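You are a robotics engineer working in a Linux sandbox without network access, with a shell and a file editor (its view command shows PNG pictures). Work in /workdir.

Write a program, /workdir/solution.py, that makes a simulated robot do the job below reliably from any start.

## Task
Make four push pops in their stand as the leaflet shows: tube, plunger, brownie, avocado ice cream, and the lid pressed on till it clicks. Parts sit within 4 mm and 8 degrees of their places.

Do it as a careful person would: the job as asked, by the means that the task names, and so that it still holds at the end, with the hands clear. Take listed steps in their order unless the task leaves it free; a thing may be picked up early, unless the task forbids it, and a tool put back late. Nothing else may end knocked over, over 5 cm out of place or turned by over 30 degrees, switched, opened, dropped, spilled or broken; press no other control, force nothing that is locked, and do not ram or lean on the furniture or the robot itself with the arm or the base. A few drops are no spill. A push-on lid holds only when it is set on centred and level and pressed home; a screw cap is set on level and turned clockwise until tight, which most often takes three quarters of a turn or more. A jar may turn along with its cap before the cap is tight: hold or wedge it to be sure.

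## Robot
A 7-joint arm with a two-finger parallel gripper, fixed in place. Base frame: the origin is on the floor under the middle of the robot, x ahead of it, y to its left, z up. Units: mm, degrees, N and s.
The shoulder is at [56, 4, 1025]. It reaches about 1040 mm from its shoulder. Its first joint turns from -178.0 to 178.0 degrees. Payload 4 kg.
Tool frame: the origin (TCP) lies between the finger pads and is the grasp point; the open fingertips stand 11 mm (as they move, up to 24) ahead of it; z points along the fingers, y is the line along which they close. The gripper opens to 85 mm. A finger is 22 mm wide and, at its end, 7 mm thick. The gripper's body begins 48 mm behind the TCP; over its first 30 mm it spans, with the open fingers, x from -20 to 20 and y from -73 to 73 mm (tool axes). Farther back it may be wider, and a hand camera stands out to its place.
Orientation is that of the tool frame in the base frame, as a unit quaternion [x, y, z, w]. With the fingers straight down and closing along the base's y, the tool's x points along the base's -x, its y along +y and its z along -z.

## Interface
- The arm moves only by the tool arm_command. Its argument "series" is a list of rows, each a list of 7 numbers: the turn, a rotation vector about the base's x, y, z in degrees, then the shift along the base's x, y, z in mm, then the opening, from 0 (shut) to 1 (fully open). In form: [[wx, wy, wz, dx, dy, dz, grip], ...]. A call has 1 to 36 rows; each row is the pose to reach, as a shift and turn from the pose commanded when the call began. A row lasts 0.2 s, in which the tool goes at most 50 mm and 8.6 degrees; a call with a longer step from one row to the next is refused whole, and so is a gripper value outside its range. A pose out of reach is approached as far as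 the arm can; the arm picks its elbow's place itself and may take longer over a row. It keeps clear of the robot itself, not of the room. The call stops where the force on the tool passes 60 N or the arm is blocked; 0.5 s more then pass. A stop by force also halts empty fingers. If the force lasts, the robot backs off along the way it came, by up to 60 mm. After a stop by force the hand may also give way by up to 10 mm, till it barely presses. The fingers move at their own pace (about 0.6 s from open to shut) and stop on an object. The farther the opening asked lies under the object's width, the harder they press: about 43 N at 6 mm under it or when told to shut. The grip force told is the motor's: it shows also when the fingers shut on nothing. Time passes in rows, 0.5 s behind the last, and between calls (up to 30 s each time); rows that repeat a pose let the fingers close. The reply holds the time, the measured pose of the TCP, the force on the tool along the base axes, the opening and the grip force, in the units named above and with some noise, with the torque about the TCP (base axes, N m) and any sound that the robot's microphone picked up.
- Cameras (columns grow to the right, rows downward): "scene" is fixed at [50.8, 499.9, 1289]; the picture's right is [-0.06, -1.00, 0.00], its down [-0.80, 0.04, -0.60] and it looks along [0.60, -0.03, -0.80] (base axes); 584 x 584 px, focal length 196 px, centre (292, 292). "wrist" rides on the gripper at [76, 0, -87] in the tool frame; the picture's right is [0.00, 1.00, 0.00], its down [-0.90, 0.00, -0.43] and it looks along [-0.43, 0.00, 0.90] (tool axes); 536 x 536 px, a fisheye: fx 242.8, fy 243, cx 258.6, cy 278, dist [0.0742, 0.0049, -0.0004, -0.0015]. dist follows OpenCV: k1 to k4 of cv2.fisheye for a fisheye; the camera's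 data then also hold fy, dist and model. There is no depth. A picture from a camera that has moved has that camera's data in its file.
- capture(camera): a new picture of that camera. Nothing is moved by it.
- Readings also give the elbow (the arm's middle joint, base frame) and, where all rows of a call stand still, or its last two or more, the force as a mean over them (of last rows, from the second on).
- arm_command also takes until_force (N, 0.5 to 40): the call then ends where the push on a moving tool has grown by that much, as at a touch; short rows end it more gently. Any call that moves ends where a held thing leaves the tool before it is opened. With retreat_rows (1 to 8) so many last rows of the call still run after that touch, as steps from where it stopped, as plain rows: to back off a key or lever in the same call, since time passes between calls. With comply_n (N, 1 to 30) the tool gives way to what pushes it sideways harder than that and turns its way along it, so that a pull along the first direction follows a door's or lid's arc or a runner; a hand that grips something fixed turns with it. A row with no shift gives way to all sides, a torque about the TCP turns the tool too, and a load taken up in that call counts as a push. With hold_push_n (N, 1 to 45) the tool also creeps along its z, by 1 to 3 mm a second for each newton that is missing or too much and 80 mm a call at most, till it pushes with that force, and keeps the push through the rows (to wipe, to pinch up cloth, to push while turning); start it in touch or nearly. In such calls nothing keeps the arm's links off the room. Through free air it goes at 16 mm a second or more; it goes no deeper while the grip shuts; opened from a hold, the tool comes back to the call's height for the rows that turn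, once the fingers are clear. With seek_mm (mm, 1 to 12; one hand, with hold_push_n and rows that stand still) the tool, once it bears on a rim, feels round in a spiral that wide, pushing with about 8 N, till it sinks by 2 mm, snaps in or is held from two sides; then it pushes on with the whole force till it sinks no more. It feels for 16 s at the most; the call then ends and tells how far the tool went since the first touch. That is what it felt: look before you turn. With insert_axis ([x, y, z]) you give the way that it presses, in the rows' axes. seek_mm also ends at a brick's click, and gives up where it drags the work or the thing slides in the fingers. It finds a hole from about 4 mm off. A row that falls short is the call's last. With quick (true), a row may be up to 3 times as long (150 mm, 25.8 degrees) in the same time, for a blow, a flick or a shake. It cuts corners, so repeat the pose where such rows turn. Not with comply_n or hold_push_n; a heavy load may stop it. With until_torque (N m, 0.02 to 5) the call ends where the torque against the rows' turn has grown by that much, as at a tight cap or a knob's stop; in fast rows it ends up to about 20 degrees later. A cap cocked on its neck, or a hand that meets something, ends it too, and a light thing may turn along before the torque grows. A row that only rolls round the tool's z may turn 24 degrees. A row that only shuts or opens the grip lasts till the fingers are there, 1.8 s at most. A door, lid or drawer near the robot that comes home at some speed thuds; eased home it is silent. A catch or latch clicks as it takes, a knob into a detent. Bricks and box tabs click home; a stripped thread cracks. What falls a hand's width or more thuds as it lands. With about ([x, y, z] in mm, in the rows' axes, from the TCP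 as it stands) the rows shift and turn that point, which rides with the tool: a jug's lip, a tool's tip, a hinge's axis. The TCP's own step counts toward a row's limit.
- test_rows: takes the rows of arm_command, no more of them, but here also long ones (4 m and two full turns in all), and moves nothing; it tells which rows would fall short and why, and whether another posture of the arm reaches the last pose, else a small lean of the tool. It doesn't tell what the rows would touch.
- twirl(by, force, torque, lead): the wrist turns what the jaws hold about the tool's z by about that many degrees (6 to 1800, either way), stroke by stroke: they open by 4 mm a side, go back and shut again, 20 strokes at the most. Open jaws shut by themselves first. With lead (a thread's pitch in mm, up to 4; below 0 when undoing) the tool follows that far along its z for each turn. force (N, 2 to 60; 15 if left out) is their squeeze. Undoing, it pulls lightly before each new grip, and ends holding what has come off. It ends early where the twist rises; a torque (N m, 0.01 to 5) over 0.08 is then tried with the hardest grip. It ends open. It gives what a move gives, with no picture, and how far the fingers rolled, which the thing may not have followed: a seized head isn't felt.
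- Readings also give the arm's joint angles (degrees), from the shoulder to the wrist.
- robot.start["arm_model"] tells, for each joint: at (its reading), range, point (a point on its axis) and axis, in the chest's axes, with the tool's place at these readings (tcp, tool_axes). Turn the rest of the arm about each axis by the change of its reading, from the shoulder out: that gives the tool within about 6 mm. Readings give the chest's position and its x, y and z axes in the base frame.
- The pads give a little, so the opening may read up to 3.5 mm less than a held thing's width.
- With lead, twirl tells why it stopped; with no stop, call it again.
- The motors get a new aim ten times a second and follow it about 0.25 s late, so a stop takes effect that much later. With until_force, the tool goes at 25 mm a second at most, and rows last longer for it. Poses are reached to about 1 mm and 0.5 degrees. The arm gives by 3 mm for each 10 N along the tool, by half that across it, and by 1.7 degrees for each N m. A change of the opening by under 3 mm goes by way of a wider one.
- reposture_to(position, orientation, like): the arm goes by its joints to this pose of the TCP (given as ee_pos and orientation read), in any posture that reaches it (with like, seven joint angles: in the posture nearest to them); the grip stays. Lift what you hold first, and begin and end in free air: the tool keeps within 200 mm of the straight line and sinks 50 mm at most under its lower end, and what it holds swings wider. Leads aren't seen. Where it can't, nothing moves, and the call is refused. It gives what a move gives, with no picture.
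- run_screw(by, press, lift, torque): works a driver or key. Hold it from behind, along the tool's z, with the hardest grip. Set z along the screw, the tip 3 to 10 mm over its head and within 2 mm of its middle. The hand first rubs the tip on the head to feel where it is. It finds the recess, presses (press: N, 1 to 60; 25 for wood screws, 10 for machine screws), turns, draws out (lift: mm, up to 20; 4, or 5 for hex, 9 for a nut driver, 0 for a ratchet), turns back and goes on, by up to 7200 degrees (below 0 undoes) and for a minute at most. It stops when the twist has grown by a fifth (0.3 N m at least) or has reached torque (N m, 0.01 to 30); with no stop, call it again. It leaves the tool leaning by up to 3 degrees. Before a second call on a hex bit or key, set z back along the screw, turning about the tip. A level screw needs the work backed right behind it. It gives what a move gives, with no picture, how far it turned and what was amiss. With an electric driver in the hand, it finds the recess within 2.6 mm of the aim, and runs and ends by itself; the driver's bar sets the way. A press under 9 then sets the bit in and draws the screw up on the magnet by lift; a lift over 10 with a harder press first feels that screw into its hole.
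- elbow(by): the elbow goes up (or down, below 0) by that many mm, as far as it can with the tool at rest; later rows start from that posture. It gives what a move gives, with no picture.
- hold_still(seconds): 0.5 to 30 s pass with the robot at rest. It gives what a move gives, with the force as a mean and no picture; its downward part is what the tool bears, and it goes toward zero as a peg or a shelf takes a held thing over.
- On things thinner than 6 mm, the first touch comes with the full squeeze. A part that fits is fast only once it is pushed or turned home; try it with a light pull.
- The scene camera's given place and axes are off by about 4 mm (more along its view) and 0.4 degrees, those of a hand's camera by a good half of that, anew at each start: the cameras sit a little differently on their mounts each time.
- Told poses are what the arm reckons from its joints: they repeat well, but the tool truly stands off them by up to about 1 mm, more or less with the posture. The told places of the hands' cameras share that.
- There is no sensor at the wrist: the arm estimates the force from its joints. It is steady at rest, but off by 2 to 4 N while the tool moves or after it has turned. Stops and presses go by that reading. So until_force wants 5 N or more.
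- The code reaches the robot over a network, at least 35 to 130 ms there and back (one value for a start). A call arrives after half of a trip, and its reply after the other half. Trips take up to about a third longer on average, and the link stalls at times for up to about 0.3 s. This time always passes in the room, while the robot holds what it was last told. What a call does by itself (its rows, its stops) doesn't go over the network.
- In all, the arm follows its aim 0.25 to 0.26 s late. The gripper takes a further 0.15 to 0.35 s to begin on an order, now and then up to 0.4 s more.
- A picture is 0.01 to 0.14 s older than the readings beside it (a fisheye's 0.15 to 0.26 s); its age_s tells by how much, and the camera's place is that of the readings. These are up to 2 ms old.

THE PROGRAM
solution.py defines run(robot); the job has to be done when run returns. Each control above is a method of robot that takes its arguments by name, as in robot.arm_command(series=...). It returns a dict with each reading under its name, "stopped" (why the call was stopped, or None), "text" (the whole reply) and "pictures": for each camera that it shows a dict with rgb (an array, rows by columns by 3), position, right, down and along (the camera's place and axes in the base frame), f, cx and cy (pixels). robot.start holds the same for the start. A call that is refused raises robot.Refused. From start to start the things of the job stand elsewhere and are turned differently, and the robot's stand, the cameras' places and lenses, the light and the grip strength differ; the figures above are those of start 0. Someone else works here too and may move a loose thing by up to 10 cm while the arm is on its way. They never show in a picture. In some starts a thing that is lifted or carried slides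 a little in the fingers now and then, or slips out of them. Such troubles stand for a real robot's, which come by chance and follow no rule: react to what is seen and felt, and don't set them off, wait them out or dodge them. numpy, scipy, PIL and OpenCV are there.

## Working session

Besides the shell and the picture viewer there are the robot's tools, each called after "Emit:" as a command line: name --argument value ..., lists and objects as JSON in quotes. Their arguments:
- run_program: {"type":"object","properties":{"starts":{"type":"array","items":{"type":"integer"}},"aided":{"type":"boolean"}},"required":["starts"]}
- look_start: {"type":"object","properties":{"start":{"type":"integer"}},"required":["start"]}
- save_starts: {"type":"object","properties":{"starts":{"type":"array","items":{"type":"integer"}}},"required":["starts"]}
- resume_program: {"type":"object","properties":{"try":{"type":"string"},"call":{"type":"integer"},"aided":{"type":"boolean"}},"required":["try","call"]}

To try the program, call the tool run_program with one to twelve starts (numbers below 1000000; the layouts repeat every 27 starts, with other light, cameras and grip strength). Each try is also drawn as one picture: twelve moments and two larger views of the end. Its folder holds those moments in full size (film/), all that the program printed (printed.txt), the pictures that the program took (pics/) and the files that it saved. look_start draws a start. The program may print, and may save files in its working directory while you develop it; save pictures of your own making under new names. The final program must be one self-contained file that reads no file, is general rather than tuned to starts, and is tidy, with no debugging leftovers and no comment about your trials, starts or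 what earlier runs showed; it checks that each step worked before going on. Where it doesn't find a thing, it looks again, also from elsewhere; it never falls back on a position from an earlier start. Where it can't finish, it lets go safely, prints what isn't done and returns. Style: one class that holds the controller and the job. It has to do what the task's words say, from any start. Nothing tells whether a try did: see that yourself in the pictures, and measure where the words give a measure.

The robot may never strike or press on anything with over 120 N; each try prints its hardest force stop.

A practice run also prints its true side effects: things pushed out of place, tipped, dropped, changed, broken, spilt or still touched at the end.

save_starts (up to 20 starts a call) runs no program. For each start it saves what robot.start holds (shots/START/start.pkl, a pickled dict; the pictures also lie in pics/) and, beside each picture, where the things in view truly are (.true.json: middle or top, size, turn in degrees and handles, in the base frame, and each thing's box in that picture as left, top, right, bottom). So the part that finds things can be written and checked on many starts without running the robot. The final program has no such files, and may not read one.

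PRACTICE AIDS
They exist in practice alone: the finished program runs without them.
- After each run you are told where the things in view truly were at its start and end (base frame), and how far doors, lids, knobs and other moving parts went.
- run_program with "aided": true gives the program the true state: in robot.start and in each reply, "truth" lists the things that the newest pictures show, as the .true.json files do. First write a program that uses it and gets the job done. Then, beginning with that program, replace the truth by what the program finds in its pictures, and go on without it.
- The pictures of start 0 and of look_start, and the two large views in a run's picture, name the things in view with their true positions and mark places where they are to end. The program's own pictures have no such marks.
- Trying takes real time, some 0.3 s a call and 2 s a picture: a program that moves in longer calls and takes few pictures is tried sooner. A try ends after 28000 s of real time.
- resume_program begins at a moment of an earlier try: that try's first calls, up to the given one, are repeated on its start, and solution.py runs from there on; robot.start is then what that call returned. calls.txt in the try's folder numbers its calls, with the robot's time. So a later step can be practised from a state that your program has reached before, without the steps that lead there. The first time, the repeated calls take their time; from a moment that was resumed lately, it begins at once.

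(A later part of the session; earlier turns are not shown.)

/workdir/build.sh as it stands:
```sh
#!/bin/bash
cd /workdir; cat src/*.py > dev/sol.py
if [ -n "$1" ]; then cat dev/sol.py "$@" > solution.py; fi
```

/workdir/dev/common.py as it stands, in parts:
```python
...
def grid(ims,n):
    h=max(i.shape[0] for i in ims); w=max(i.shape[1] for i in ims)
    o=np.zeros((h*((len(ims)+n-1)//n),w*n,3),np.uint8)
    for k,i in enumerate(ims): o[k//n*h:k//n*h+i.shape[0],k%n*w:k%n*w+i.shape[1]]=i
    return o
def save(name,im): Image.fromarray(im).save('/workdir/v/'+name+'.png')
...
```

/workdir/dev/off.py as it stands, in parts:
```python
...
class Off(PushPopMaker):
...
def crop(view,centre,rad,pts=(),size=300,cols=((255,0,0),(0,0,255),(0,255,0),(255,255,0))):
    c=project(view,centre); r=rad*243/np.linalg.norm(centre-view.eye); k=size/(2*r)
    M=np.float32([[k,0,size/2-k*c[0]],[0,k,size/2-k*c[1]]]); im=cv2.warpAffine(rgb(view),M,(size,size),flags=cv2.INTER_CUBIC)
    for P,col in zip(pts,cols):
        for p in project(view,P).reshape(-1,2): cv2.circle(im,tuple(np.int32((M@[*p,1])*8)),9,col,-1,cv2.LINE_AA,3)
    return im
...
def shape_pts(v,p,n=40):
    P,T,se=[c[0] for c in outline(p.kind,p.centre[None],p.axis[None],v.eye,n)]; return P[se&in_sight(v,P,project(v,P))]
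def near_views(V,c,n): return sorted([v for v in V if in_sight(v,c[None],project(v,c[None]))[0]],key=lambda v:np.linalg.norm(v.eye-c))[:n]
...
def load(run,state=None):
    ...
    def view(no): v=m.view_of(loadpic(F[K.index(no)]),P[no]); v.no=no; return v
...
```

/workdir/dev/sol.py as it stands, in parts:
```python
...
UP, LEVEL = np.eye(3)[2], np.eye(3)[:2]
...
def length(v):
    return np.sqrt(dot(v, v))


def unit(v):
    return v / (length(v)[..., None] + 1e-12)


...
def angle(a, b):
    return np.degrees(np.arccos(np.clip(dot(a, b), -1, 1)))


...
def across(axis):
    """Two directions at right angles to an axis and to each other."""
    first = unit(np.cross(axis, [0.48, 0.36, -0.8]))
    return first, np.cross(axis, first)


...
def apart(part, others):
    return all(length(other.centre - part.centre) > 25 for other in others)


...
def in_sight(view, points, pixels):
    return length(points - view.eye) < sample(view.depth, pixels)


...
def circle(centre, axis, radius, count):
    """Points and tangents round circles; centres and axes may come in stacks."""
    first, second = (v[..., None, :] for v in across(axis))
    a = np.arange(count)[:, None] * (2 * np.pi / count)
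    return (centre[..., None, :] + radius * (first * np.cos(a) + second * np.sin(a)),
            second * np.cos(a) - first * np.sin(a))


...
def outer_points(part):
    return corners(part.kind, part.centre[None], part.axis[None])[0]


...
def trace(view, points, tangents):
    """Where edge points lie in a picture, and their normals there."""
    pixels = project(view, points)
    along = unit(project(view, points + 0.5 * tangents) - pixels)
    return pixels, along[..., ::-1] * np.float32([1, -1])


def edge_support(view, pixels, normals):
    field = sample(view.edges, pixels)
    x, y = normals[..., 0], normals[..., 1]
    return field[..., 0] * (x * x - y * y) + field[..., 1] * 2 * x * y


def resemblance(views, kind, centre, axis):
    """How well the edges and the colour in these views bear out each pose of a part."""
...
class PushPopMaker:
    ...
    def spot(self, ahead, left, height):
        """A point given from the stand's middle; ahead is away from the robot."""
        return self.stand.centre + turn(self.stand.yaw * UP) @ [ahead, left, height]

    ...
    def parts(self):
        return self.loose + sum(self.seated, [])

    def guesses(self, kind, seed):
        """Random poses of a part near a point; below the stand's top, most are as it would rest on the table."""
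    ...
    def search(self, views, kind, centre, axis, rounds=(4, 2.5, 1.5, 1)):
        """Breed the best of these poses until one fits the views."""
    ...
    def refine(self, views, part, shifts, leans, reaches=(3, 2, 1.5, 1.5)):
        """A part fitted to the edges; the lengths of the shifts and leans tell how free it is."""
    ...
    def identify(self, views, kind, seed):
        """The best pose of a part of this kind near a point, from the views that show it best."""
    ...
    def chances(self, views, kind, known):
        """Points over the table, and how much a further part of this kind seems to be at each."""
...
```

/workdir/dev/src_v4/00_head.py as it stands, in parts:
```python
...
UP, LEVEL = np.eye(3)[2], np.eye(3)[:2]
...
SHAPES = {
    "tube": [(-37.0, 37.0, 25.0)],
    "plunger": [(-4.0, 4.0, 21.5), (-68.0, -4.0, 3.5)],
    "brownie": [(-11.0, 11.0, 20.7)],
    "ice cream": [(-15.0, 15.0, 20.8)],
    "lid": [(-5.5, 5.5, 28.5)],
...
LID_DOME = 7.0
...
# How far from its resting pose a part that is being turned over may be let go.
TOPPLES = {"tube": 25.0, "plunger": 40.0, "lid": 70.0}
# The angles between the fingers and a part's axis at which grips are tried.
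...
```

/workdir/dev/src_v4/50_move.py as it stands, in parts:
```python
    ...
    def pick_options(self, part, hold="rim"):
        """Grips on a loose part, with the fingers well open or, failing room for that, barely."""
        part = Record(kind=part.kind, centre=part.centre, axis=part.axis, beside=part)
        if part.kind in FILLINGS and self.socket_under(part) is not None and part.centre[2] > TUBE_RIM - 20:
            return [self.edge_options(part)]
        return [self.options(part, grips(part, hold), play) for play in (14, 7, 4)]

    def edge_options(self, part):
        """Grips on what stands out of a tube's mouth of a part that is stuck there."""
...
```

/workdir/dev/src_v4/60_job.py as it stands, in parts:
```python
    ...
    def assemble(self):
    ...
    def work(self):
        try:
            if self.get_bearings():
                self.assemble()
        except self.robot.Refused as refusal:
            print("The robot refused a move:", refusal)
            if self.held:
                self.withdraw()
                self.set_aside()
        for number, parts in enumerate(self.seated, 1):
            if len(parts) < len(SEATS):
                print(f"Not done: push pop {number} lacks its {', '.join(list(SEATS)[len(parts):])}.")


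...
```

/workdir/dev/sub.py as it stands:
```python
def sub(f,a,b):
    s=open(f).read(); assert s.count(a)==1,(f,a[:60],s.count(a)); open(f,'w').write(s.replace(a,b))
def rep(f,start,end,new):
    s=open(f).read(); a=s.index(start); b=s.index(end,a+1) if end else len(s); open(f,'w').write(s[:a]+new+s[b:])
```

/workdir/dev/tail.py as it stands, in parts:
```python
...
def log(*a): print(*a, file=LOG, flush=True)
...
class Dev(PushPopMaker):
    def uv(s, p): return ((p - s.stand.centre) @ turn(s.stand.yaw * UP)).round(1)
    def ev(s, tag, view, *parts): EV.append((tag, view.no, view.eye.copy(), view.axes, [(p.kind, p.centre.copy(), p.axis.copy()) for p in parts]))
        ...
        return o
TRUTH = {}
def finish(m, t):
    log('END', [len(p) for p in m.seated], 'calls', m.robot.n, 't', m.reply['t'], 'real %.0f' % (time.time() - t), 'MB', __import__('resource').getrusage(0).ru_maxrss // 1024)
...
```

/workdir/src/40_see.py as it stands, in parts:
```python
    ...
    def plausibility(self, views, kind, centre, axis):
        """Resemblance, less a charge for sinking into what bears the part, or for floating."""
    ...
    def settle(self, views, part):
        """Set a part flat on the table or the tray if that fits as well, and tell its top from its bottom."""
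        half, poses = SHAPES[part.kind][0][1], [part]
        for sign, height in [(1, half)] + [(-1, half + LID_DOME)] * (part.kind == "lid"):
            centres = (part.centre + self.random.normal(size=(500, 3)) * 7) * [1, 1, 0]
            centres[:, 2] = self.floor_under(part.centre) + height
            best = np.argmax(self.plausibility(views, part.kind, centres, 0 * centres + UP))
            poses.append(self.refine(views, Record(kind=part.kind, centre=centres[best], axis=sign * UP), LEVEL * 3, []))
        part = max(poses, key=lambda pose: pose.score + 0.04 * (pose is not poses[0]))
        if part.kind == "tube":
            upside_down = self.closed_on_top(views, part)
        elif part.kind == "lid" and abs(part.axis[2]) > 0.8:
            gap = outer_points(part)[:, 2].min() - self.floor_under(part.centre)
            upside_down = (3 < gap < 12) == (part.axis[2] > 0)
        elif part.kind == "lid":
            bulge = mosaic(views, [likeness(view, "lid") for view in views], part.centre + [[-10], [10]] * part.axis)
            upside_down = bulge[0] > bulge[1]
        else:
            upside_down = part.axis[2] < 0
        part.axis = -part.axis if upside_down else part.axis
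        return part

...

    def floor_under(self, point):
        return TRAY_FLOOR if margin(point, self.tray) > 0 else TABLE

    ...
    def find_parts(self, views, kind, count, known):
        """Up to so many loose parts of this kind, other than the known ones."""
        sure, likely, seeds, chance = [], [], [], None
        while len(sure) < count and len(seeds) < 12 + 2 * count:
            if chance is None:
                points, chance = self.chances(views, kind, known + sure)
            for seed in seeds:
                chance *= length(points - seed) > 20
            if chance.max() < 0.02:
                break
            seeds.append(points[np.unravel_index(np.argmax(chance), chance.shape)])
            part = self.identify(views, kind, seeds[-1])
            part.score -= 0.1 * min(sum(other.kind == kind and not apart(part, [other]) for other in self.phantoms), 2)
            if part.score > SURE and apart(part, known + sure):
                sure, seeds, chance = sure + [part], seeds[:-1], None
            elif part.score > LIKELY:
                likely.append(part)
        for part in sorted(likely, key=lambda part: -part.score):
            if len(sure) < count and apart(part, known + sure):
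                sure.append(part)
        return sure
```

```bash
cd /workdir; cat $(ls -d runs/* | tail -1)/log.txt | grep -v centre | cut -c1-200
```

```text
PLAN #0 plunger [   0.1 -113.3  889.4] -> 0 cost 0.2 lean 15.0 w 40+9 tilt 1 0s
TRY 0 2.5 w 43.0 dz -3.0 tip 891.3 [0.2, 1.8, 3.4]
41.2 2.4 [-0.8, 0.3, 6.3] t[ -0.7  -0.6 855. ]/0 p[  1.3  -8.6 858. ]/15
  #26 arm_command ['stopped in row 1: the held thing left the tool; the commanded pose is now the measured one'] z 914.3 F [0.1, 0.3, 2.0] w 41.2
41.2 1.9 t[ -0.7  -0.6 855. ]/0 p[  1.3  -8.6 858. ]/16
TRY 4 2.5 w 42.2 dz -2.5 tip 891.1 [-1.1, 0.6, 3.2]
39.2 3.9 [-1.1, 0.5, 3.7] t[  0.3  -1.6 855. ]/0 p[  3.3  -8.6 858. ]/17
  #54 arm_command ['stopped in row 4: the held thing left the tool; the commanded pose is now the measured one'] z 915.9 F [-1.9, 0.1, 0.0] w 42.8
40.0 0.1 t[ -0.7  -0.6 855. ]/0 p[  3.3  -8.6 858. ]/18
TRY 8 2.5 w 39.9 dz -3.0 tip 890.8 [-0.3, -0.8, 3.4]
37.2 0.1 [-0.1, -0.4, 5.6] t[  0.3  -0.6 855. ]/0 p[  4.3  -8.6 858. ]/18
37.2 0.1 t[  0.3  -0.6 855. ]/0 p[  3.3  -8.6 858. ]/18
TRY 8 4 w 39.9 dz -2.5 tip 890.8 [0.7, 0.8, 1.5]
36.4 0.5 [-1.1, 0.1, 2.9] t[ -0.7  -0.6 855. ]/0 p[  3.3  -8.6 858. ]/18
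36.0 0.1 t[ -0.7  -0.6 855. ]/0 p[  3.3  -8.6 858. ]/18
TRY 4 4 w 42.2 dz -2.5 tip 891.0 [-0.3, 0.4, 3.3]
38.0 0.1 [-0.6, 0.1, 4.5] t[ -0.7  -0.6 855. ]/0 p[  3.3  -8.6 858. ]/18
38.4 0.1 t[ -0.7  -0.6 855. ]/0 p[  3.3  -8.6 858. ]/18
TRY 0 4 w 43.0 dz -2.5 tip 891.3 [-1.1, -0.4, 2.5]
39.6 0.5 [-0.2, 0.0, 3.3] t[ -0.7  -0.6 855. ]/0 p[  4.3  -8.6 858. ]/18
39.2 0.1 t[ -1.7  -0.6 855. ]/0 p[  3.3  -8.6 858. ]/18
TRY 12 3 w 35.7 dz -4.5 tip 889.1 [-0.9, 0.8, 0.2]
32.5 0.0 [-0.2, 1.7, -0.7] t[ -1.8   3.4 858. ]/8 p[  3.3  -3.6 862. ]/25
32.5 0.1 t[ -0.8   2.4 857. ]/7 p[  3.3  -4.6 861. ]/24
TRY 0 12 w 43.0 dz -2.5 tip 891.3 [-1.2, 0.6, 3.3]
31.6 4.4 [-0.1, 0.7, 7.0] t[ -1.7  -1.6 855. ]/1 p[  3.4  -9.6 858. ]/18
  #211 arm_command ['stopped in row 4: the held thing left the tool; the commanded pose is now the measured one'] z 917.5 F [0.1, 1.4, -1.1] w 30.8
30.8 0.4 t[ -2.7  -1.6 856. ]/3 p[  2.4  -9.6 859. ]/19
END [1, 2, 2, 2] calls 213 t 702.3 real 391 MB 126
```

```bash
cd /workdir/dev && python - <<'E'
from sub import *
sub('../src/50_move.py','''            return [self.edge_options(part)]
''','''            return [self.edge_options(part)] if hold == "rim" else []
''')
E
cd ..; awk '/PLAN #1(2[7-9]|3)/{p=1} p' runs/020_start29/log.txt | grep -v "shift\|sit #\|centre \|carry\|grip #\|pick #" | head -42 | cut -c1-120; echo; grep -B3 -A3 "pick #187" runs/021_start36/log.txt | cut -c1-150
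```

```text
PLAN #137 tube [166.9 267.1 777. ] -> 2 cost 0.1 lean -0.0 w 50+14 tilt 0 2s
  held #153  [ 0.1  0.3 -0.1] lean 0.2 [0.78, 0.53, 1.52] z 930.1 t[ -0.5   0.9 930. ]/0
  held #157  [ 0.  -0.  -0.1] lean 0.0 [0.77, 0.62, 1.31] z 874.8 t[ -0.    0.7 874. ]/1
  lower #165 True [-0.1 -0.2  0.7] [-0.2, -0.1, 2.2]
  seat #175 tube 2 ok t[ -0.4  -0.2 855. ]/0
PLAN #175 tube [-206.2  180.5  777. ] -> 1 cost 0.3 lean -10.0 w 50+14 tilt 10 1s
  held #191  [-0.9  0.3  0.1] lean -0.3 [0.77, 0.59, 1.5] z 930.1 t[  0.1   1.3 930. ]/0
  held #195  [-0.1  0.   0.3] lean -0.1 [0.77, 0.65, 1.57] z 874.0 t[  0.8   1.2 874. ]/0
  lower #198 True [ 0.4 -0.4  0.7] [-0.5, 1.6, 0.8]
  seat #208 tube 1 ok t[  0.6  -0.2 855. ]/0
PLAN #208 tube [ 44.4 273.  765. ] -> [ 90.  220.  778.5] cost 0.9 lean -40.0 w 50+14 tilt 51 9s
  held #224  [-0.2  0.1  0. ] lean 0.2 [0.35, 0.26, 1.75] z 854.6 t[ -0.3  -0.2 853. ]/1
  held #228  [0.3 0.1 0.1] lean -0.2 [0.35, 0.41, 1.73] z 797.6 t[  0.1  -0.5 796. ]/1
  lower #233 True [0.4 0.2 0.9] [-0.3, -0.6, 1.5]
STOCK #251 4 missing [0, 0, 0, 0, 0] min score 0.71
    found tube [ 90.7 220.2 777. ] tilt 0 sc 0.71 t[ -0.1   0.6 777. ]/0
PLAN #251 tube [ 90.7 220.2 777. ] -> 0 cost 0.2 lean -0.0 w 50+14 tilt 0 1s
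  held #267  [-0.1  0.4 -0. ] lean 0.4 [0.78, 0.63, 1.6] z 930.2 t[ -0.1   0.1 930. ]/0
  held #271  [ 0.   0.  -0.1] lean 0.0 [0.78, 0.65, 1.67] z 874.8 t[ -0.3   0.3 875. ]/0
  lower #274 True [-0.2 -0.5  0.4] [1.9, 0.7, 0.1]
  seat #284 tube 0 ok t[ -0.3   0.8 855. ]/0
PLAN #284 plunger [-177.6  -86.5  796.1] -> 0 cost 0.5 lean -15.0 w 43+14 tilt 21 1s
  held #300  [-0.1  0.4  0.3] lean -0.2 [0.74, 0.63, 0.52] z 972.9 t[  0.   -0.3 855. ]/0 p[  0.   -0.3 941. ]/0
  held #304  [-0.1 -0.   0. ] lean 0.0 [0.74, 0.58, 0.55] z 918.5 t[  0.5   0.6 855. ]/0 p[ -0.5  -0.4 887. ]/0
  lower #308 True [-0.3 -0.2  0.3] [0.3, 0.5, -0.6]
  seat #318 plunger 0 ok t[ -0.3   0.8 855. ]/0 p[ -0.3  -0.2 797. ]/0
PLAN #318 plunger [-90.8 137.4 761.8] -> [220.  290.  763.3] cost 1.4 lean -80.0 w 43+14 tilt 5 8s
PLAN #321 plunger [-90.2 141.8 761.8] -> [220.  290.  763.3] cost 1.4 lean -80.0 w 43+14 tilt 5 10s
  held #337  [-0.3  0.3  0.1] lean 0.0 [0.74, 0.74, 0.42] z 837.2 p[ -1.6   0.5 829. ]/74
  held #341  [-0.2  0.   0.4] lean -0.2 [0.75, 0.74, 0.35] z 782.6 p[ -0.5   0.1 774. ]/74
  lower #345 True [-0.1 -0.3  0.3] [0.3, 0.9, 1.1]
STOCK #363 4 missing [0, 0, 0, 0, 0] min score 0.68
    found plunger [220.2 298.9 761.7] tilt 74 sc 0.68 p[ 30.4  -4.  752. ]/74
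PLAN #363 plunger [220.2 298.9 761.7] -> 3 cost 1.3 lean -20.0 w 43+14 tilt 54 1s
  held #379  [-0.   0.4  0.2] lean -0.2 [0.75, 0.73, 0.45] z 972.7 p[ -0.9   0.8 940. ]/0 t[  0.1   0.8 855. ]/0
  held #383  [-0.2  0.   0.2] lean -0.1 [0.75, 0.67, 0.46] z 918.0 p[ -0.3   0.  886. ]/0 t[ -0.3   1.  855. ]/0
  lower #387 True [ 0.3 -0.2  0. ] [-1.3, 0.4, 0.2]
  seat #397 plunger 3 ok p[  0.6  -0.2 797. ]/0 t[ -0.4  -0.2 855. ]/0
PLAN #397 plunger [112.8   8.  761. ] -> [250.  360.  763.2] cost 1.4 lean -65.0 w 43+14 tilt 11 5s
  held #413  [-0.   0.4  0. ] lean 0.1 [0.75, 0.65, 1.07] z 838.0 p[  0.5   0.3 830. ]/75
  held #417  [-0.1 -0.1 -0.1] lean 0.1 [0.75, 0.63, 1.08] z 782.8 p[  0.    0.2 775. ]/75
  lower #419 True [-0.2 -0.4 -0.8] [0.7, 1.4, 0.0]

  seat #174 tube 0 ok t[ -0.2   0.1 855. ]/0
PLAN #174 plunger [-187.1 -162.7  761.8] -> 0 cost 1.9 lean 40.0 w 43+14 tilt 36 2s
  grip #185 w 56.8 None
  pick #187 FAILED corr [ 0.6 -0.6 -0.4] w 56.8
PLAN #187 plunger [-187.2 -163.6  761.4] -> 0 cost 2.0 lean -45.0 w 43+14 tilt 31 2s
  pick #191 FAILED corr [-0.4  0.9 -0. ] w 84.8
PLAN #191 plunger [-186.8 -162.7  761.4] -> 0 cost 1.9 lean -40.0 w 43+14 tilt 36 1s
```

```bash
cd /workdir; awk '/PLAN #12[0-9][0-9] lid/{p=1} p' runs/020_start29/log.txt | grep -v "shift\|sit #\|centre \|carry\|pick #\|STOCK" | sed 's/ [btpa]\[.*//; s/the force on the tool.*far al//' | head -36 | cut -c1-120
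```

```text
PLAN #1213 lid [ 88.3  83.8 745.5] -> 1 cost 0.3 lean -0.0 w 57+14 tilt 0 2s
  grip #1225 w 56.4 [-0.7  0.  -0. ]
  DROP #1233 lid at [  5. -30. 946.] tilt 0 -> 
  bring #1233 FAILED w 45.1
    found lid [-186.7  259.4  745.5] tilt 0 sc 0.70 
  seat #1296 lid 0 ABSENT
  seat #1308 lid 1 STUCK [  5.    3.6 894.7] tilt 14 sc 0.61
PLAN #1308 lid [  5.  -34.4 894.7] -> 1 cost 0.7 lean -5.0 w 57+14 tilt 11 0s
  grip #1320 w 57.1 [0.  0.  0.2]
  held #1324 SLID [-2.5  0.3 -0.1] lean 0.2 [0.76, 0.58, 0.87] z 961.3
  held #1328  [-0.1  0.1  0. ] lean 0.2 [0.76, 0.6, 0.87] z 906.1
  #1331 arm_command ["stopped in row 7: ong as the tool got"] z 913.5 F [2.0, -1.0, 0.7] w 57.1
  held #1334  [-1.3  0.  -0.1] lean 0.2 [0.79, 0.56, 0.61] z 905.7
  #1340 arm_command ["stopped in row 8: ong as the tool got"] z 907.2 F [0.2, 0.1, 2.0] w 56.4
  held #1343 SLID [-0.2 -0.4 -6.8] lean 0.1 [0.7, 0.7, 0.8] z 911.8
  #1350 arm_command ["stopped in row 6: ong as the tool got"] z 907.0 F [1.3, -1.7, 1.0] w 55.9
  lower #1350 FAILED [ 0.1 -1.1  3.1] [1.3, -1.7, 1.0]
    found lid [-59.7 292.8 745.5] tilt 0 sc 0.62 
PLAN #1371 lid [-59.7 292.8 745.5] -> 1 cost 0.3 lean -0.0 w 57+14 tilt 0 3s
  grip #1383 w 55.7 [-1.2  0.   0.1]
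  held #1387  [-1.9  0.2 -0.8] lean -0.1 [0.74, 0.6, 0.93] z 962.4
  held #1391  [ 0.   0.2 -0.7] lean 0.3 [0.73, 0.6, 0.93] z 906.9
  #1393 arm_command ["stopped in row 7: ong as the tool got"] z 911.4 F [-0.3, -0.6, 1.2] w 55.7
  held #1396  [ 1.1 -0.5 -0.3] lean 0.4 [0.71, 0.63, 0.93] z 905.9
  #1405 arm_command ["stopped in row 7: ong as the tool got"] z 911.4 F [-0.2, 1.2, 1.0] w 55.7
  held #1408  [ 0.1 -0.1 -0.3] lean 0.3 [0.71, 0.62, 0.93] z 905.5
  #1411 arm_command ["stopped in row 7: ong as the tool got"] z 911.1 F [-0.2, 0.3, 0.1] w 55.7
  lower #1411 FAILED [ 1.4 -1.2  8.8] [-0.2, 0.3, 0.1]
    found lid [-59.9 293.  745.5] tilt 0 sc 0.62 
PLAN #1432 lid [-59.9 293.  745.5] -> 1 cost 0.3 lean 0.0 w 57+14 tilt 0 2s
  grip #1444 w 56.4 [-0.8  0.  -0. ]
  held #1448  [-1.2 -0.6 -0.7] lean 0.2 [0.75, 0.68, 0.63] z 962.1
  held #1452  [ 0.2 -0.1 -0.2] lean 0.2 [0.75, 0.71, 0.56] z 906.2
  #1455 arm_command ["stopped in row 7: ong as the tool got"] z 911.1 F [-0.4, -0.5, 1.0] w 56.4
  held #1458  [-0.2  0.4 -0.1] lean 0.1 [0.75, 0.72, 0.55] z 905.8
  #1466 arm_command ["stopped in row 7: ong as the tool got"] z 911.4 F [-0.3, 1.2, 1.5] w 56.4
```

```bash
cd /workdir/dev && export OMP_NUM_THREADS=1 && ../build.sh && cat > t56.py <<'E'
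from off import *
run=sys.argv[1]; m,view,nos=load(run); EV=pickle.load(open(f'/workdir/runs/{run}/ev.pkl','rb')); ims=[]; kind=sys.argv[2]
for no in map(int,sys.argv[3:]):
    no=max(n for n in nos if n<=no); v=view(no); P=[Record(kind=k,centre=c,axis=a) for e in EV if e[1]==no for k,c,a in e[4] if k==kind]
    p=min(P,key=lambda p:np.linalg.norm(p.centre-v.eye)); ims.append(crop(v,p.centre,50,[],240))
save('a',grid(ims,6))
E
python t56.py 020_start29 lid 1302 1324 1343 1369 1371 1391
```

```text
(no output)
```

View /workdir/v/a.png

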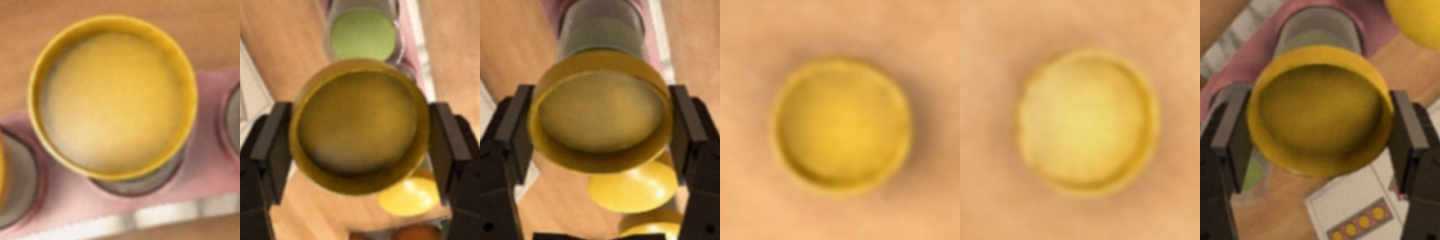

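```bash
cd /workdir/dev && export OMP_NUM_THREADS=1 && cat > t57.py <<'E'
from off import *
def cue(views,lid,lev,r):
    s=np.zeros(2); up=lid.axis*np.sign(lid.axis[2])
    for v in views:
        P,T=circle(lid.centre+lev*up,up,r,36); px,n=trace(v,P,T)
        w=((P-lid.centre-lev*up)@unit(v.eye-lid.centre)<-6)*in_sight(v,P,px)/length(v.eye-lid.centre)**2
        s+=(edge_support(v,px,n)*w).sum(),w.sum()
    return s[0]/(s[1]+1e-12)
R=[]
for run in sys.argv[1:]:
    m,view,nos=load(run); EV=pickle.load(open(f'/workdir/runs/{run}/ev.pkl','rb')); seen={}
    for e in EV:
        if e[0]=='stock':
            for k,c,a in e[4]:
                if k=='lid': seen.setdefault(tuple(c),(a,[]))[1].append(e[1])
    cache={}
    for c,(a,ns) in seen.items():
        ns=sorted({n for n in ns if n<ns[0]+(40 if ns[0]<40 else 12) and n}); c=np.array(c)
        if any(n not in cache for n in ns): cache={n:view(n) for n in ns}
        V=near_views([cache[n] for n in ns],c,5)
        if not V: continue
        p=m.identify(V,'lid',c); q=m.refine(V,m.search(V,'lid',*m.guesses('lid',c)),4*np.eye(3),8*np.array(across(p.axis)))
        r=[cue(V,q,l,25) for l in (-5,-3.5,-2)]; R.append((max(r),run,ns[0],p.centre[2].round(1),angle(p.axis,UP).round(),q.centre[2].round(1),round(p.score,2),np.round(r,2),crop(V[0],c,40,[],100)))
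R.sort(key=lambda r:-r[0])
for r in R[:16]: print(*r[1:-1])
print(len(R)); save('a',grid([r[-1] for r in R[:32]],16))
E
python t57.py 020_start29 020_start30 020_start31 021_start51 021_start33 $(cd ../runs; grep -l "DROP.*lid" 018*/log.txt | cut -d/ -f1)
```

```text
020_start30 1428 745.5 0.0 745.3 0.65 [0.67 0.73 0.76]
020_start31 1110 752.5 180.0 748.2 0.31 [0.56 0.68 0.76]
018_start9 1244 745.5 0.0 749.7 0.69 [0.56 0.68 0.74]
018_start9 1430 745.5 0.0 749.1 0.66 [0.6  0.71 0.74]
018_start9 1394 745.5 0.0 747.5 0.63 [0.57 0.68 0.74]
020_start31 1371 745.5 0.0 747.6 0.63 [0.57 0.68 0.74]
020_start31 1359 745.5 0.0 748.9 0.7 [0.53 0.66 0.73]
020_start31 1482 752.5 180.0 750.0 0.7 [0.55 0.65 0.71]
020_start31 1240 745.5 0.0 746.8 0.66 [0.52 0.63 0.7 ]
020_start30 1485 752.5 180.0 746.4 0.61 [0.53 0.62 0.7 ]
020_start31 1026 752.5 180.0 746.6 0.51 [0.43 0.56 0.67]
020_start31 964 745.5 0.0 746.3 0.58 [0.39 0.53 0.65]
020_start31 1110 752.5 180.0 746.0 0.44 [0.39 0.51 0.63]
020_start31 1494 752.5 180.0 746.9 0.53 [0.39 0.51 0.62]
020_start31 1494 745.5 0.0 748.8 0.58 [0.43 0.54 0.61]
018_start9 1311 745.5 0.0 746.7 0.62 [0.38 0.49 0.61]
177
```

View /workdir/v/a.png

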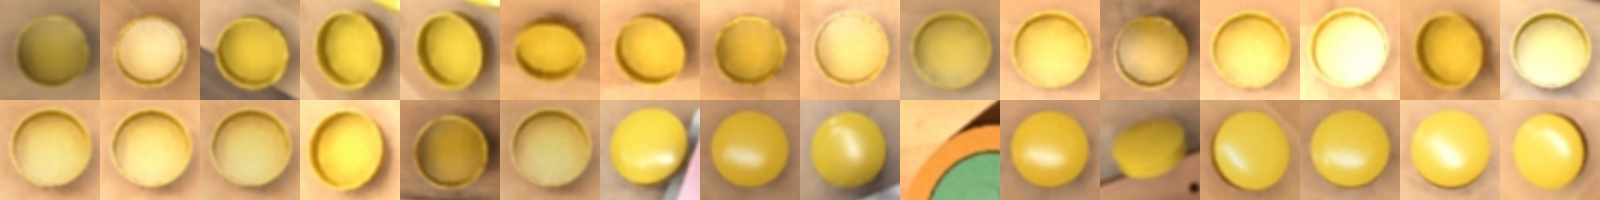

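```bash
cd /workdir/dev && export OMP_NUM_THREADS=1 && sed -i 's/R\[:16\]/R[18:27]/; s/(-5,-3.5,-2)/(-2,-.5,1)/' t57.py && python t57.py 020_start29 020_start30 020_start31 021_start51 021_start33 018_start9; cd ..; awk '/DROP.*lid/{p=1} p' runs/020_start31/log.txt | grep -v "shift\|sit #\|centre \|carry\|pick #\|STOCK\|ABSENT\|stopped in row [678]" | sed 's/ [btpa]\[.*//; s/the force on the tool.*far al//' | head -42 | cut -c1-110
```

```text
020_start29 1204 745.5 0.0 746.2 0.63 [0.53 0.64 0.72]
020_start29 1557 745.5 0.0 746.2 0.62 [0.53 0.63 0.71]
020_start31 1494 745.5 0.0 748.8 0.58 [0.61 0.63 0.61]
020_start31 1252 752.5 180.0 747.1 0.51 [0.56 0.58 0.59]
020_start30 1520 763.9 45.0 763.8 0.63 [0.22 0.27 0.36]
018_start9 1211 751.4 12.0 754.9 0.72 [0.33 0.32 0.31]
020_start30 908 745.5 0.0 743.0 0.74 [0.15 0.24 0.33]
020_start30 5 745.5 0.0 746.1 0.74 [0.06 0.18 0.32]
020_start30 5 745.5 0.0 745.8 0.75 [0.05 0.17 0.31]
73
  DROP #958 lid at [ 50.  97. 928.] tilt 0 -> 
  bring #958 FAILED w 45.1
    found lid [104.1  87.8 745.5] tilt 0 sc 0.58 
PLAN #973 lid [104.1  87.8 745.5] -> 2 cost 0.2 lean -0.0 w 57+14 tilt 0 2s
  grip #985 w 55.6 [-0.7  0.   0.1]
  held #989  [-1.   0.8 -0.4] lean -0.1 [0.73, 0.64, 0.93] z 961.9
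  held #993 SLID [ 2.5 -0.3 -5. ] lean -0.4 [0.68, 0.72, 0.93] z 911.0
  #997 arm_command ["stopped in row 5: ong as the tool got"] z 911.8 F [0.4, 0.0, 1.3] w 55.6
  held #1000  [ 0.  -0.2  0.2] lean 0.1 [0.68, 0.73, 0.93] z 905.3
  #1004 arm_command ["stopped in row 5: ong as the tool got"] z 911.6 F [-1.4, 0.6, 1.6] w 55.6
  held #1007  [-0.2 -0.1  0.3] lean 0.1 [0.69, 0.71, 0.93] z 905.0
  #1014 arm_command ["stopped in row 5: ong as the tool got"] z 911.2 F [0.6, 0.7, 1.4] w 55.6
  lower #1014 FAILED [-0.1 -3.1  8.5] [0.6, 0.7, 1.4]
    found lid [ 40.8 272.7 752.5] tilt 180 sc 0.51 
PLAN #1035 lid [-89.  309.  745.5] -> 2 cost 0.3 lean 5.0 w 57+14 tilt 5 3s
  grip #1047 w 56.5 [-0.4  0.   0.5]
  held #1051  [-0.1  0.3  0.1] lean -0.2 [0.8, 0.76, 0.93] z 961.3
  held #1055  [-0.   0.   0.1] lean -0.1 [0.8, 0.78, 0.93] z 906.1
  #1060 arm_command ['heard: snap'] z 904.7 F [-1.9, 0.8, 12.8] w 56.5
  lower #1060 True [ 0.5 -0.5  0.2] [-1.9, 0.8, 12.8]
  seat #1072 lid 2 ok
PLAN #1072 lid [-188.   298.6  745.5] -> 1 cost 1.2 lean -15.0 w 57+14 tilt 15 2s
  grip #1084 w 56.5 [-1.4  0.   0.4]
  #1087 arm_command ['heard: thud'] z 944.9 F [0.0, -1.1, 0.7] w 65.1
  #1088 arm_command ['heard: thud, thud'] z 944.9 F [-0.1, -0.9, 0.9] w 45.1
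  DROP #1092 lid at [-28.   9. 926.] tilt 0 -> 
  bring #1092 FAILED w 45.1
    found lid [ 41.1 272.7 752.5] tilt 180 sc 0.52 
    found ice cream [ 233.  -364.9  755. ] tilt 0 sc 0.73 
    found brownie [  86.9 -292.3  755. ] tilt 0 sc 0.69
    found lid [ 41.1 272.2 752.5] tilt 180 sc 0.51 
PLAN #1203 lid [ 41.1 272.2 752.5] -> [-10.  270.  770.2] cost 1.5 lean -120.0 w 57+14 tilt 60 23s
  grip #1217 w 56.5 [-0.1  0.   0.7]
  held #1225  [-1.1  0.1 -0.5] lean 0.2 [0.85, 0.72, 0.93] z 846.2 
  held #1229  [-0.5  0.2  0.3] lean 0.3 [0.85, 0.71, 0.93] z 790.2 
  lower #1233 True [ 0.3  0.2 -0.3] [0.0, -0.6, 1.2]
    found lid [-67.4 269.  745.5] tilt 0 sc 0.66 
    found lid [-65.8 269.1 745.5] tilt 0 sc 0.62 
    found ice cream [ 232.6 -364.7  755. ] tilt 0 sc 0.69 
    found brownie [  86.8 -292.3  755. ] tilt 0 sc 0.68
PLAN #1333 lid [-65.8 269.1 745.5] -> 1 cost 0.3 lean -5.0 w 57+14 tilt 5 1s
  grip #1345 w 56.7 [-0.7  0.   0.6]
```

```bash
cd /workdir/dev && python - <<'E'
from sub import *
f='../src/40_see.py'
rep(f,'        half, poses = SHAPES','        if part.kind == "tube":\n            upside','''        cupped = part.kind == "lid" and self.open_on_top(views, part)
        centres = (part.centre + self.random.normal(size=(500, 3)) * 7) * [1, 1, 0]
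        centres[:, 2] = self.floor_under(part.centre) + SHAPES[part.kind][0][1] + LID_DOME * cupped
        best = np.argmax(self.plausibility(views, part.kind, centres, 0 * centres + UP))
        flat = self.refine(views, Record(kind=part.kind, centre=centres[best], axis=UP), LEVEL * 3, [])
        flat.score += 0.15 * cupped
        part = flat if flat.score > part.score - 0.04 else part
''')
sub(f,'''        elif part.kind == "lid" and abs(part.axis[2]) > 0.8:
            gap = outer_points(part)[:, 2].min() - self.floor_under(part.centre)
            upside_down = (3 < gap < 12) == (part.axis[2] > 0)
''','''        elif part.kind == "lid" and abs(part.axis[2]) > 0.7:
            upside_down = cupped == (part.axis[2] > 0)
''')
sub(f,'''    def floor_under(''','''    def open_on_top(self, views, lid):
        """Whether a lid lies like a cup, so that the foot of its inner wall shows on the far side."""
        axis, support, weight = lid.axis * np.sign(lid.axis[2]), 0, 0
        points, tangents = circle(lid.centre - axis, axis, 25, 36)
        for view in views:
            pixels, normals = trace(view, points, tangents)
            far = (points - lid.centre) @ unit(view.eye - lid.centre) < -6
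            weights = (far & in_sight(view, points, pixels)) / length(view.eye - lid.centre) ** 2
            support, weight = support + weights @ edge_support(view, pixels, normals), weight + weights.sum()
        return support > 0.45 * weight

    def floor_under(''')
sub('../src/00_head.py','"lid": 70.0}','"lid": 50.0}')
E
cd ..; ./build.sh; awk '/DROP.*tube/{p=1} p' runs/020_start27/log.txt | grep -v "shift\|sit #\|centre \|carry\|STOCK\|ABSENT\|stopped in row [678]\|held #.*  \[" | sed 's/the force on the tool.*far al//; s/the commanded.*one//' | head -44 | cut -c1-130
```

```text
  DROP #94 tube at [ -0. 114. 930.] tilt 0 -> [ -1. 114. 855.]/0
  bring #94 FAILED w 37.9
    found tube [-192.8  -32.5  783.4] tilt 45 sc 0.36 
    found tube [-291.1 -381.9  767.6] tilt 95 sc 0.33 
    found tube [-140.4  166.2  779.3] tilt 62 sc 0.45 
    found tube [  58.2 -192.5  784.8] tilt 64 sc 0.44 
  seat #211 tube 3 ok t[ -0.8  -0.4 855. ]/0
PLAN #211 tube [-208.   222.6  777. ] -> 1 cost 0.2 lean -0.0 w 50+14 tilt 0 1s
  grip #223 w 49.6 [-0.3  0.  -0.1]
  pick #224 True corr [-0.1  0.   0. ] w 49.6
  #226 arm_command ['heard: thud'] z 969.6 F [0.5, -1.6, 0.3] w 58.8
  DROP #231 tube at [-72.  52. 935.] tilt 0 -> [-103.  123.  765.]/90
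  bring #231 FAILED w 37.6
    found tube [-102.8  123.   765.2] tilt 90 sc 0.52 t[ -0.5  -0.1 765. ]/90
PLAN #246 tube [224.1 288.9 777. ] -> 1 cost 1.3 lean -30.0 w 50+14 tilt 30 1s
  grip #258 w 49.2 [-0.8  0.   0.2]
  #260 arm_command ['stopped in row 2: the held thing left the tool; '] z 889.5 F [0.9, -1.9, 0.7] w 37.9
    found tube [306.1 284.5 766. ] tilt 88 sc 0.62 t[ -0.7  -0.6 765. ]/90
  pick #275 FAILED corr [ 0.2 -0.1  0.4] w 85.2
PLAN #275 tube [-102.8  123.   765.2] -> [-190.   470.   765.8] cost 1.9 lean -110.9 w 75+10 tilt 15 11s
  grip #287 w 74.0 [-0.   0.  -0.2]
  pick #288 True corr [ 0.5  0.5 -0.2] w 74.0
  DROP #295 tube at [-129.  227.  837.] tilt 94 -> [-76. 240. 765.]/90
  bring #295 FAILED w 63.1
    found tube [-75.8 241.2 764.7] tilt 90 sc 0.50 t[ -0.6  -0.9 765. ]/90
PLAN #310 tube [-75.8 241.2 764.7] -> [ 60.  230.  778.5] cost 0.7 lean 55.0 w 50+14 tilt 35 24s
  GONE #315 plunger [-133.6  200.7  761.8] [1.0, -0.01, 0.26] z 1005 
    found plunger [-67.6 163.  761.6] tilt 74 sc 0.52 p[  0.3  29.9 753. ]/74
  pick #331 FAILED corr [-0.4 -0.3 -0. ] w 85.2
PLAN #331 tube [-76.3 241.2 764.6] -> 1 cost 2.5 lean -45.0 w 50+14 tilt 45 1s
  grip #343 w 49.6 [-0.2  0.   0. ]
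  #345 arm_command ['stopped in row 2: the held thing left the tool; '] z 846.8 F [-1.7, -0.7, -0.1] w 38.4
    found tube [-135.9  259.7  765. ] tilt 89 sc 0.54 t[ -0.6  -0.3 765. ]/90
  pick #362 FAILED corr [1.6 0.8 0.1] w 85.2
PLAN #362 tube [-135.9  259.7  765. ] -> [-140.   210.   778.5] cost 0.6 lean -45.0 w 50+14 tilt 44 20s
  grip #374 w 49.9 [-0.6  0.  -0.4]
  pick #375 True corr [ 0.7  0.6 -0. ] w 49.9
  held #382 SLID [ 6.4 -0.6 -3.8] lean -15.2 [0.38, 0.56, 1.53] z 796.9 t[  3.1  -4.7 797. ]/1
  lower #382 FAILED [ 0.3  0.1 20.7] [-1.8, -1.8, -0.6]
    found tube [  62.3 -191.   778.3] tilt 115 sc 0.44 
PLAN #405 tube [306.1 284.5 766. ] -> [-140.   210.   766.4] cost 3.4 lean 140.0 w 50+14 tilt 52 11s
  grip #417 w 49.9 [-0.6  0.   0.2]
  pick #418 True corr [ 1.1  0.5 -0.1] w 49.9
  DROP #425 tube at [150. 261. 841.] tilt 102 -> [-141.  173.  765.]/90 [148. 237. 765.]/90
```

```bash
cd /workdir; for s in 27 28; do echo == $s; grep -n "NONE" runs/020_start$s/log.txt | head -3; awk '/NONE/{exit} {print}' runs/020_start$s/log.txt | grep -v "shift\|sit #\|centre \|carry\|STOCK\|ABSENT\|stopped in row [678]\|held #.*  \[\|True" | sed 's/the force on the tool.*far al//; s/the commanded.*one//' | grep -E "tube \[ ?-?(6|7|8)[0-9]\.[0-9 ] +-?1[34]|DROP.*(-67|-80)" | tail -8 | cut -c1-130; done; ls runs/020_start28/state*| tr '\n' ' ' | sed 's/runs.020_start28.state//g'
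```

```text
== 27
  DROP #729 tube at [-69. 224. 837.] tilt 94 -> [ -67. -144.  774.]/71 [ -9. 370. 765.]/90
    found tube [ -70.3 -142.3  794.2] tilt 38 sc 0.30 t[  3.6  -2.1 774. ]/71 b[-22.5  29.7 751. ]/0
PLAN #842 tube [ -70.3 -142.3  794.2] -> 0 cost 2.0 lean 5.0 w 50+14 tilt 35 1s
  GONE #848 tube [ -69.5 -143.8  794.2] [0.76, 0.04, 1.48] z 890 t[  2.8  -0.6 774. ]/71 b[-23.3  31.2 751. ]/0
  DROP #1092 tube at [-61.  90. 945.] tilt 45 -> [ -67. -144.  774.]/71 [-79.  80. 777.]/0
  DROP #1211 tube at [-57.  47. 959.] tilt 0 -> [ -67. -144.  774.]/71 [-106.  114.  765.]/90
  DROP #1366 tube at [-111.  125.  838.] tilt 84 -> [ -67. -144.  774.]/71 [-84. 128. 765.]/90
  DROP #1497 tube at [-95. 158. 853.] tilt 83 -> [ -67. -144.  774.]/71 [-97. 145. 765.]/90
== 28
257:PLAN #908 NONE 0s
277:PLAN #992 NONE 0s
298:PLAN #1076 NONE 0s
  DROP #809 tube at [-57. 123. 924.] tilt 89 -> [-80. 132. 768.]/83 [-182. -126.   25.]/90
0039.pkl 0152.pkl 0187.pkl 0222.pkl 0371.pkl 0403.pkl 0516.pkl 0642.pkl 0789.pkl 0908.pkl 0992.pkl 1076.pkl 1172.pkl 1206.pkl 1374.pkl 1409.pkl 
```

```bash
cd /workdir/dev && export OMP_NUM_THREADS=1 && cat > t58.py <<'E'
from off import *
ims=[]
for run,st,n0,uvz in (('020_start27',842,729,(-67,-144,774)),('020_start28',908,809,(-80,132,768))):
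    m,view,nos=load(run,st); c=m.spot(*uvz); V=[view(n) for n in nos if n0<n<n0+75]; V=[v for v in V]
    N=near_views(V,c,5); p=m.identify(V,'tube',c); print(run,m.uv(p.centre),angle(p.axis,UP).round(),p.score.round(2),resemblance(N,'tube',p.centre[None],p.axis[None]).ravel())
    known=[q for q in m.parts() if np.linalg.norm(q.centre-c)>30 and getattr(q,'score',1)>.44]
    P,ch=m.chances(V[-12:],'tube',known); near=np.linalg.norm(P-c,axis=-1)<25; print(' chance near',ch[near].max().round(2),'max',ch.max().round(2))
    ims+=[crop(v,c,70,[shape_pts(v,p,16)] if i==4 else [],260) for i,v in enumerate(N[:4]+N[:1])]
save('a',grid(ims,5))
E
python t58.py; awk '/DROP #809/{p=1} /NONE/{exit} p' ../runs/020_start28/log.txt | grep -E "found|STOCK" | cut -c1-100
```

```text
020_start27 [ -72. -145.  791.] 38.0 0.44 [0.35 1.74 0.84]
 chance near 1.24 max 1.24
020_start28 [-79. 132. 769.] 84.0 0.48 [0.4  1.76 0.91]
 chance near 1.11 max 1.17
STOCK #824 4 missing [1, 0, 0, 0, 0] min score 0.33
    found tube [ 85.6 407.3 788.1] tilt 37 sc 0.33 
STOCK #860 12 missing [1, 1, 0, 0, 0] min score 0.36
    found plunger [-146.2  157.7  761.6] tilt 75 sc 0.36 p[ 29.1  -5.7 753. ]/74
```

View /workdir/v/a.png

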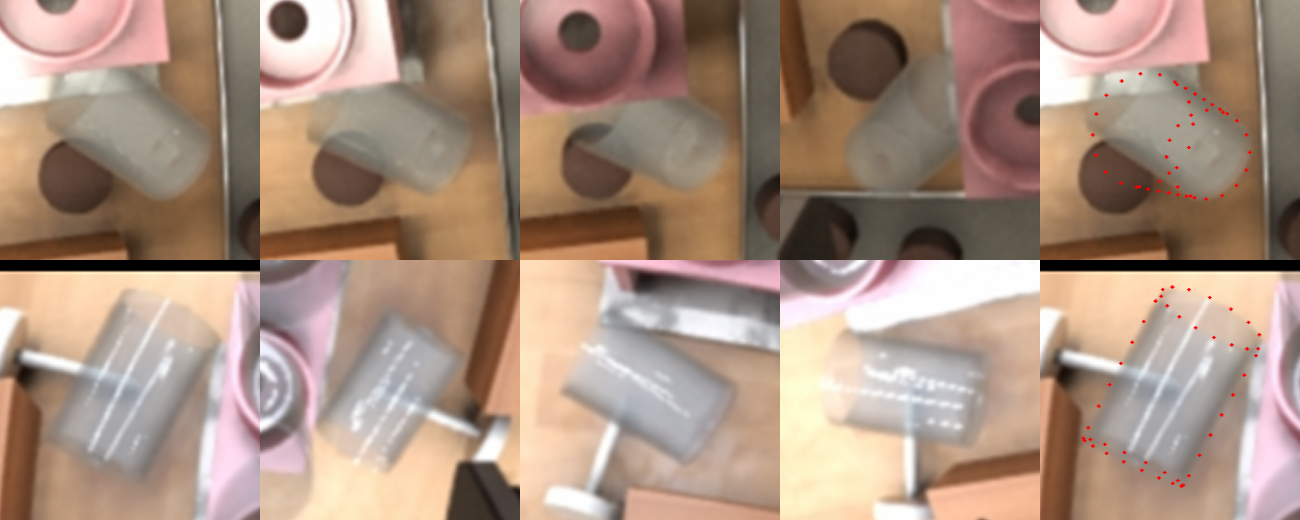

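```bash
cd /workdir/dev && export OMP_NUM_THREADS=1 && python - <<'E'
from off import *
m,view,nos=load('020_start28',908)
print([len(s) for s in m.seated],[(m.uv(p.centre),round(p.score,2)) for p in m.loose if p.kind=='tube'],[(p.kind,m.uv(p.centre)) for p in m.phantoms])
E
grep -E "DROP|tube \[ ?-(7|8)[0-9]" ../runs/020_start28/log.txt | head -20 | cut -c1-140
```

```text
[0, 0, 1, 1] [] [('plunger', array([-129.,  171.,  762.])), ('plunger', array([-73., 172., 762.])), ('tube', array([-91., 150., 776.])), ('tube', array([ 74.,  12., 765.])), ('plunger', array([ 47.,  18., 807.])), ('tube', array([ 74.,  40., 793.])), ('plunger', array([ 75., -15., 766.])), ('plunger', array([ 44.,  -1., 768.])), ('plunger', array([-85., 103., 767.])), ('tube', array([-75., 127., 771.]))]
  DROP #59 tube at [  0. 113. 930.] tilt 0 -> [ -1. 114. 855.]/0
  DROP #172 tube at [ 26.  87. 959.] tilt 0 -> [ 74.  11. 765.]/90
  DROP #207 tube at [-51. 126. 960.] tilt 0 -> [-91. 151. 774.]/70
    found tube [-89.9 151.3 776.9] tilt 66 sc 0.35 p[-22.2  -7.  753. ]/74 t[ -0.9   0.  774. ]/70
  DROP #664 tube at [-48.  62. 959.] tilt 37 -> [-77. 127. 771.]/79
    found tube [-74.7 127.8 771.6] tilt 79 sc 0.45 p[-36.6  15.8 753. ]/74 t[ -2.   -0.5 771. ]/79
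    found tube [-75.2 127.4 771.2] tilt 79 sc 0.47 p[-36.1  16.1 753. ]/74 t[ -1.5  -0.1 771. ]/79
  DROP #809 tube at [-57. 123. 924.] tilt 89 -> [-80. 132. 768.]/83 [-182. -126.   25.]/90
  DROP #1227 plunger at [123. 300. 831.] tilt 74 -> [177. 315. 753.]/74
  DROP #1429 brownie at [ 84. -73. 820.] tilt 0 -> [ 76. -57. 751.]/0
```

```bash
cd /workdir/dev && python - <<'E'
from sub import *
sub('../src/40_see.py','''            part.score -= 0.1 * min(sum(other.kind == kind and not apart(part, [other]) for other in self.phantoms), 2)
''','''            part.score -= 0.07 * min(sum(other.kind == kind and not apart(part, [other]) for other in self.phantoms), 2)
''')
sub('../src/60_job.py','''        except self.robot.Refused as refusal:
            print("The robot refused a move:", refusal)
''','''        except (self.robot.Refused, ValueError, IndexError) as trouble:
            print("Stopped early:", trouble)
''')
sub('tail.py','''TRUTH = {}
''','''    def assemble(s):
        try: super().assemble()
        except Exception: log(traceback.format_exc()); raise
TRUTH = {}
''')
E
cd ..; awk 'length>120{print FILENAME":"FNR": "$0}' src/*.py
```

```text
src/10_optics.py:163:     view.depth = np.minimum(view.depth, np.float32(np.where(cover(view, part), length(part.centre - view.eye) - 22, 3000)))
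src/40_see.py:17:             view.told_eye, view.told_axes = self.position + self.axes @ self.camera_place, self.camera_axes @ self.axes.T
src/40_see.py:167:                                              (0.3 * grey, row(8, [-203, 203])), (0.3 * wood, row(8, [-220, 220]))], yaws)
src/40_see.py:188:         known = self.solids("stand", "rack", "leaflet", "wall") + [self.tray] + [s for part in self.loose for s in rods(part)]
src/40_see.py:265:             axis = unit(axis[best] + scale * self.random.normal(size=(len(best), 3)) * 0.03 * (np.arange(len(best)) % 3 > 0)[:, None])
src/40_see.py:433:             around = [np.roll(np.where(free, chance, 2), np.int32(10.5 * heading(a)[:2]), (1, 2)) for a in range(0, 360, 30)]
src/50_move.py:144:             if joint_room(joints) < spare or np.abs(joints - before).max() > 45 or distance(elbow, self.solids("wall")) < 85:
src/50_move.py:156:             shares = np.linspace(0, 1, int(max(length(end - start) / 12, np.hypot(length(bend), roll) / 6)) + 2)[:, None]
src/50_move.py:163:             least = np.maximum(heights[free.sum(0) - 1], TABLE + 60 - (axes[:, 2] @ balls[:, :3].T - balls[:, 3]).min(1))
src/60_job.py:74:         """Look at a part and its neighbours; note the part's pose, forget what is gone, and tell if all is as it was."""
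```

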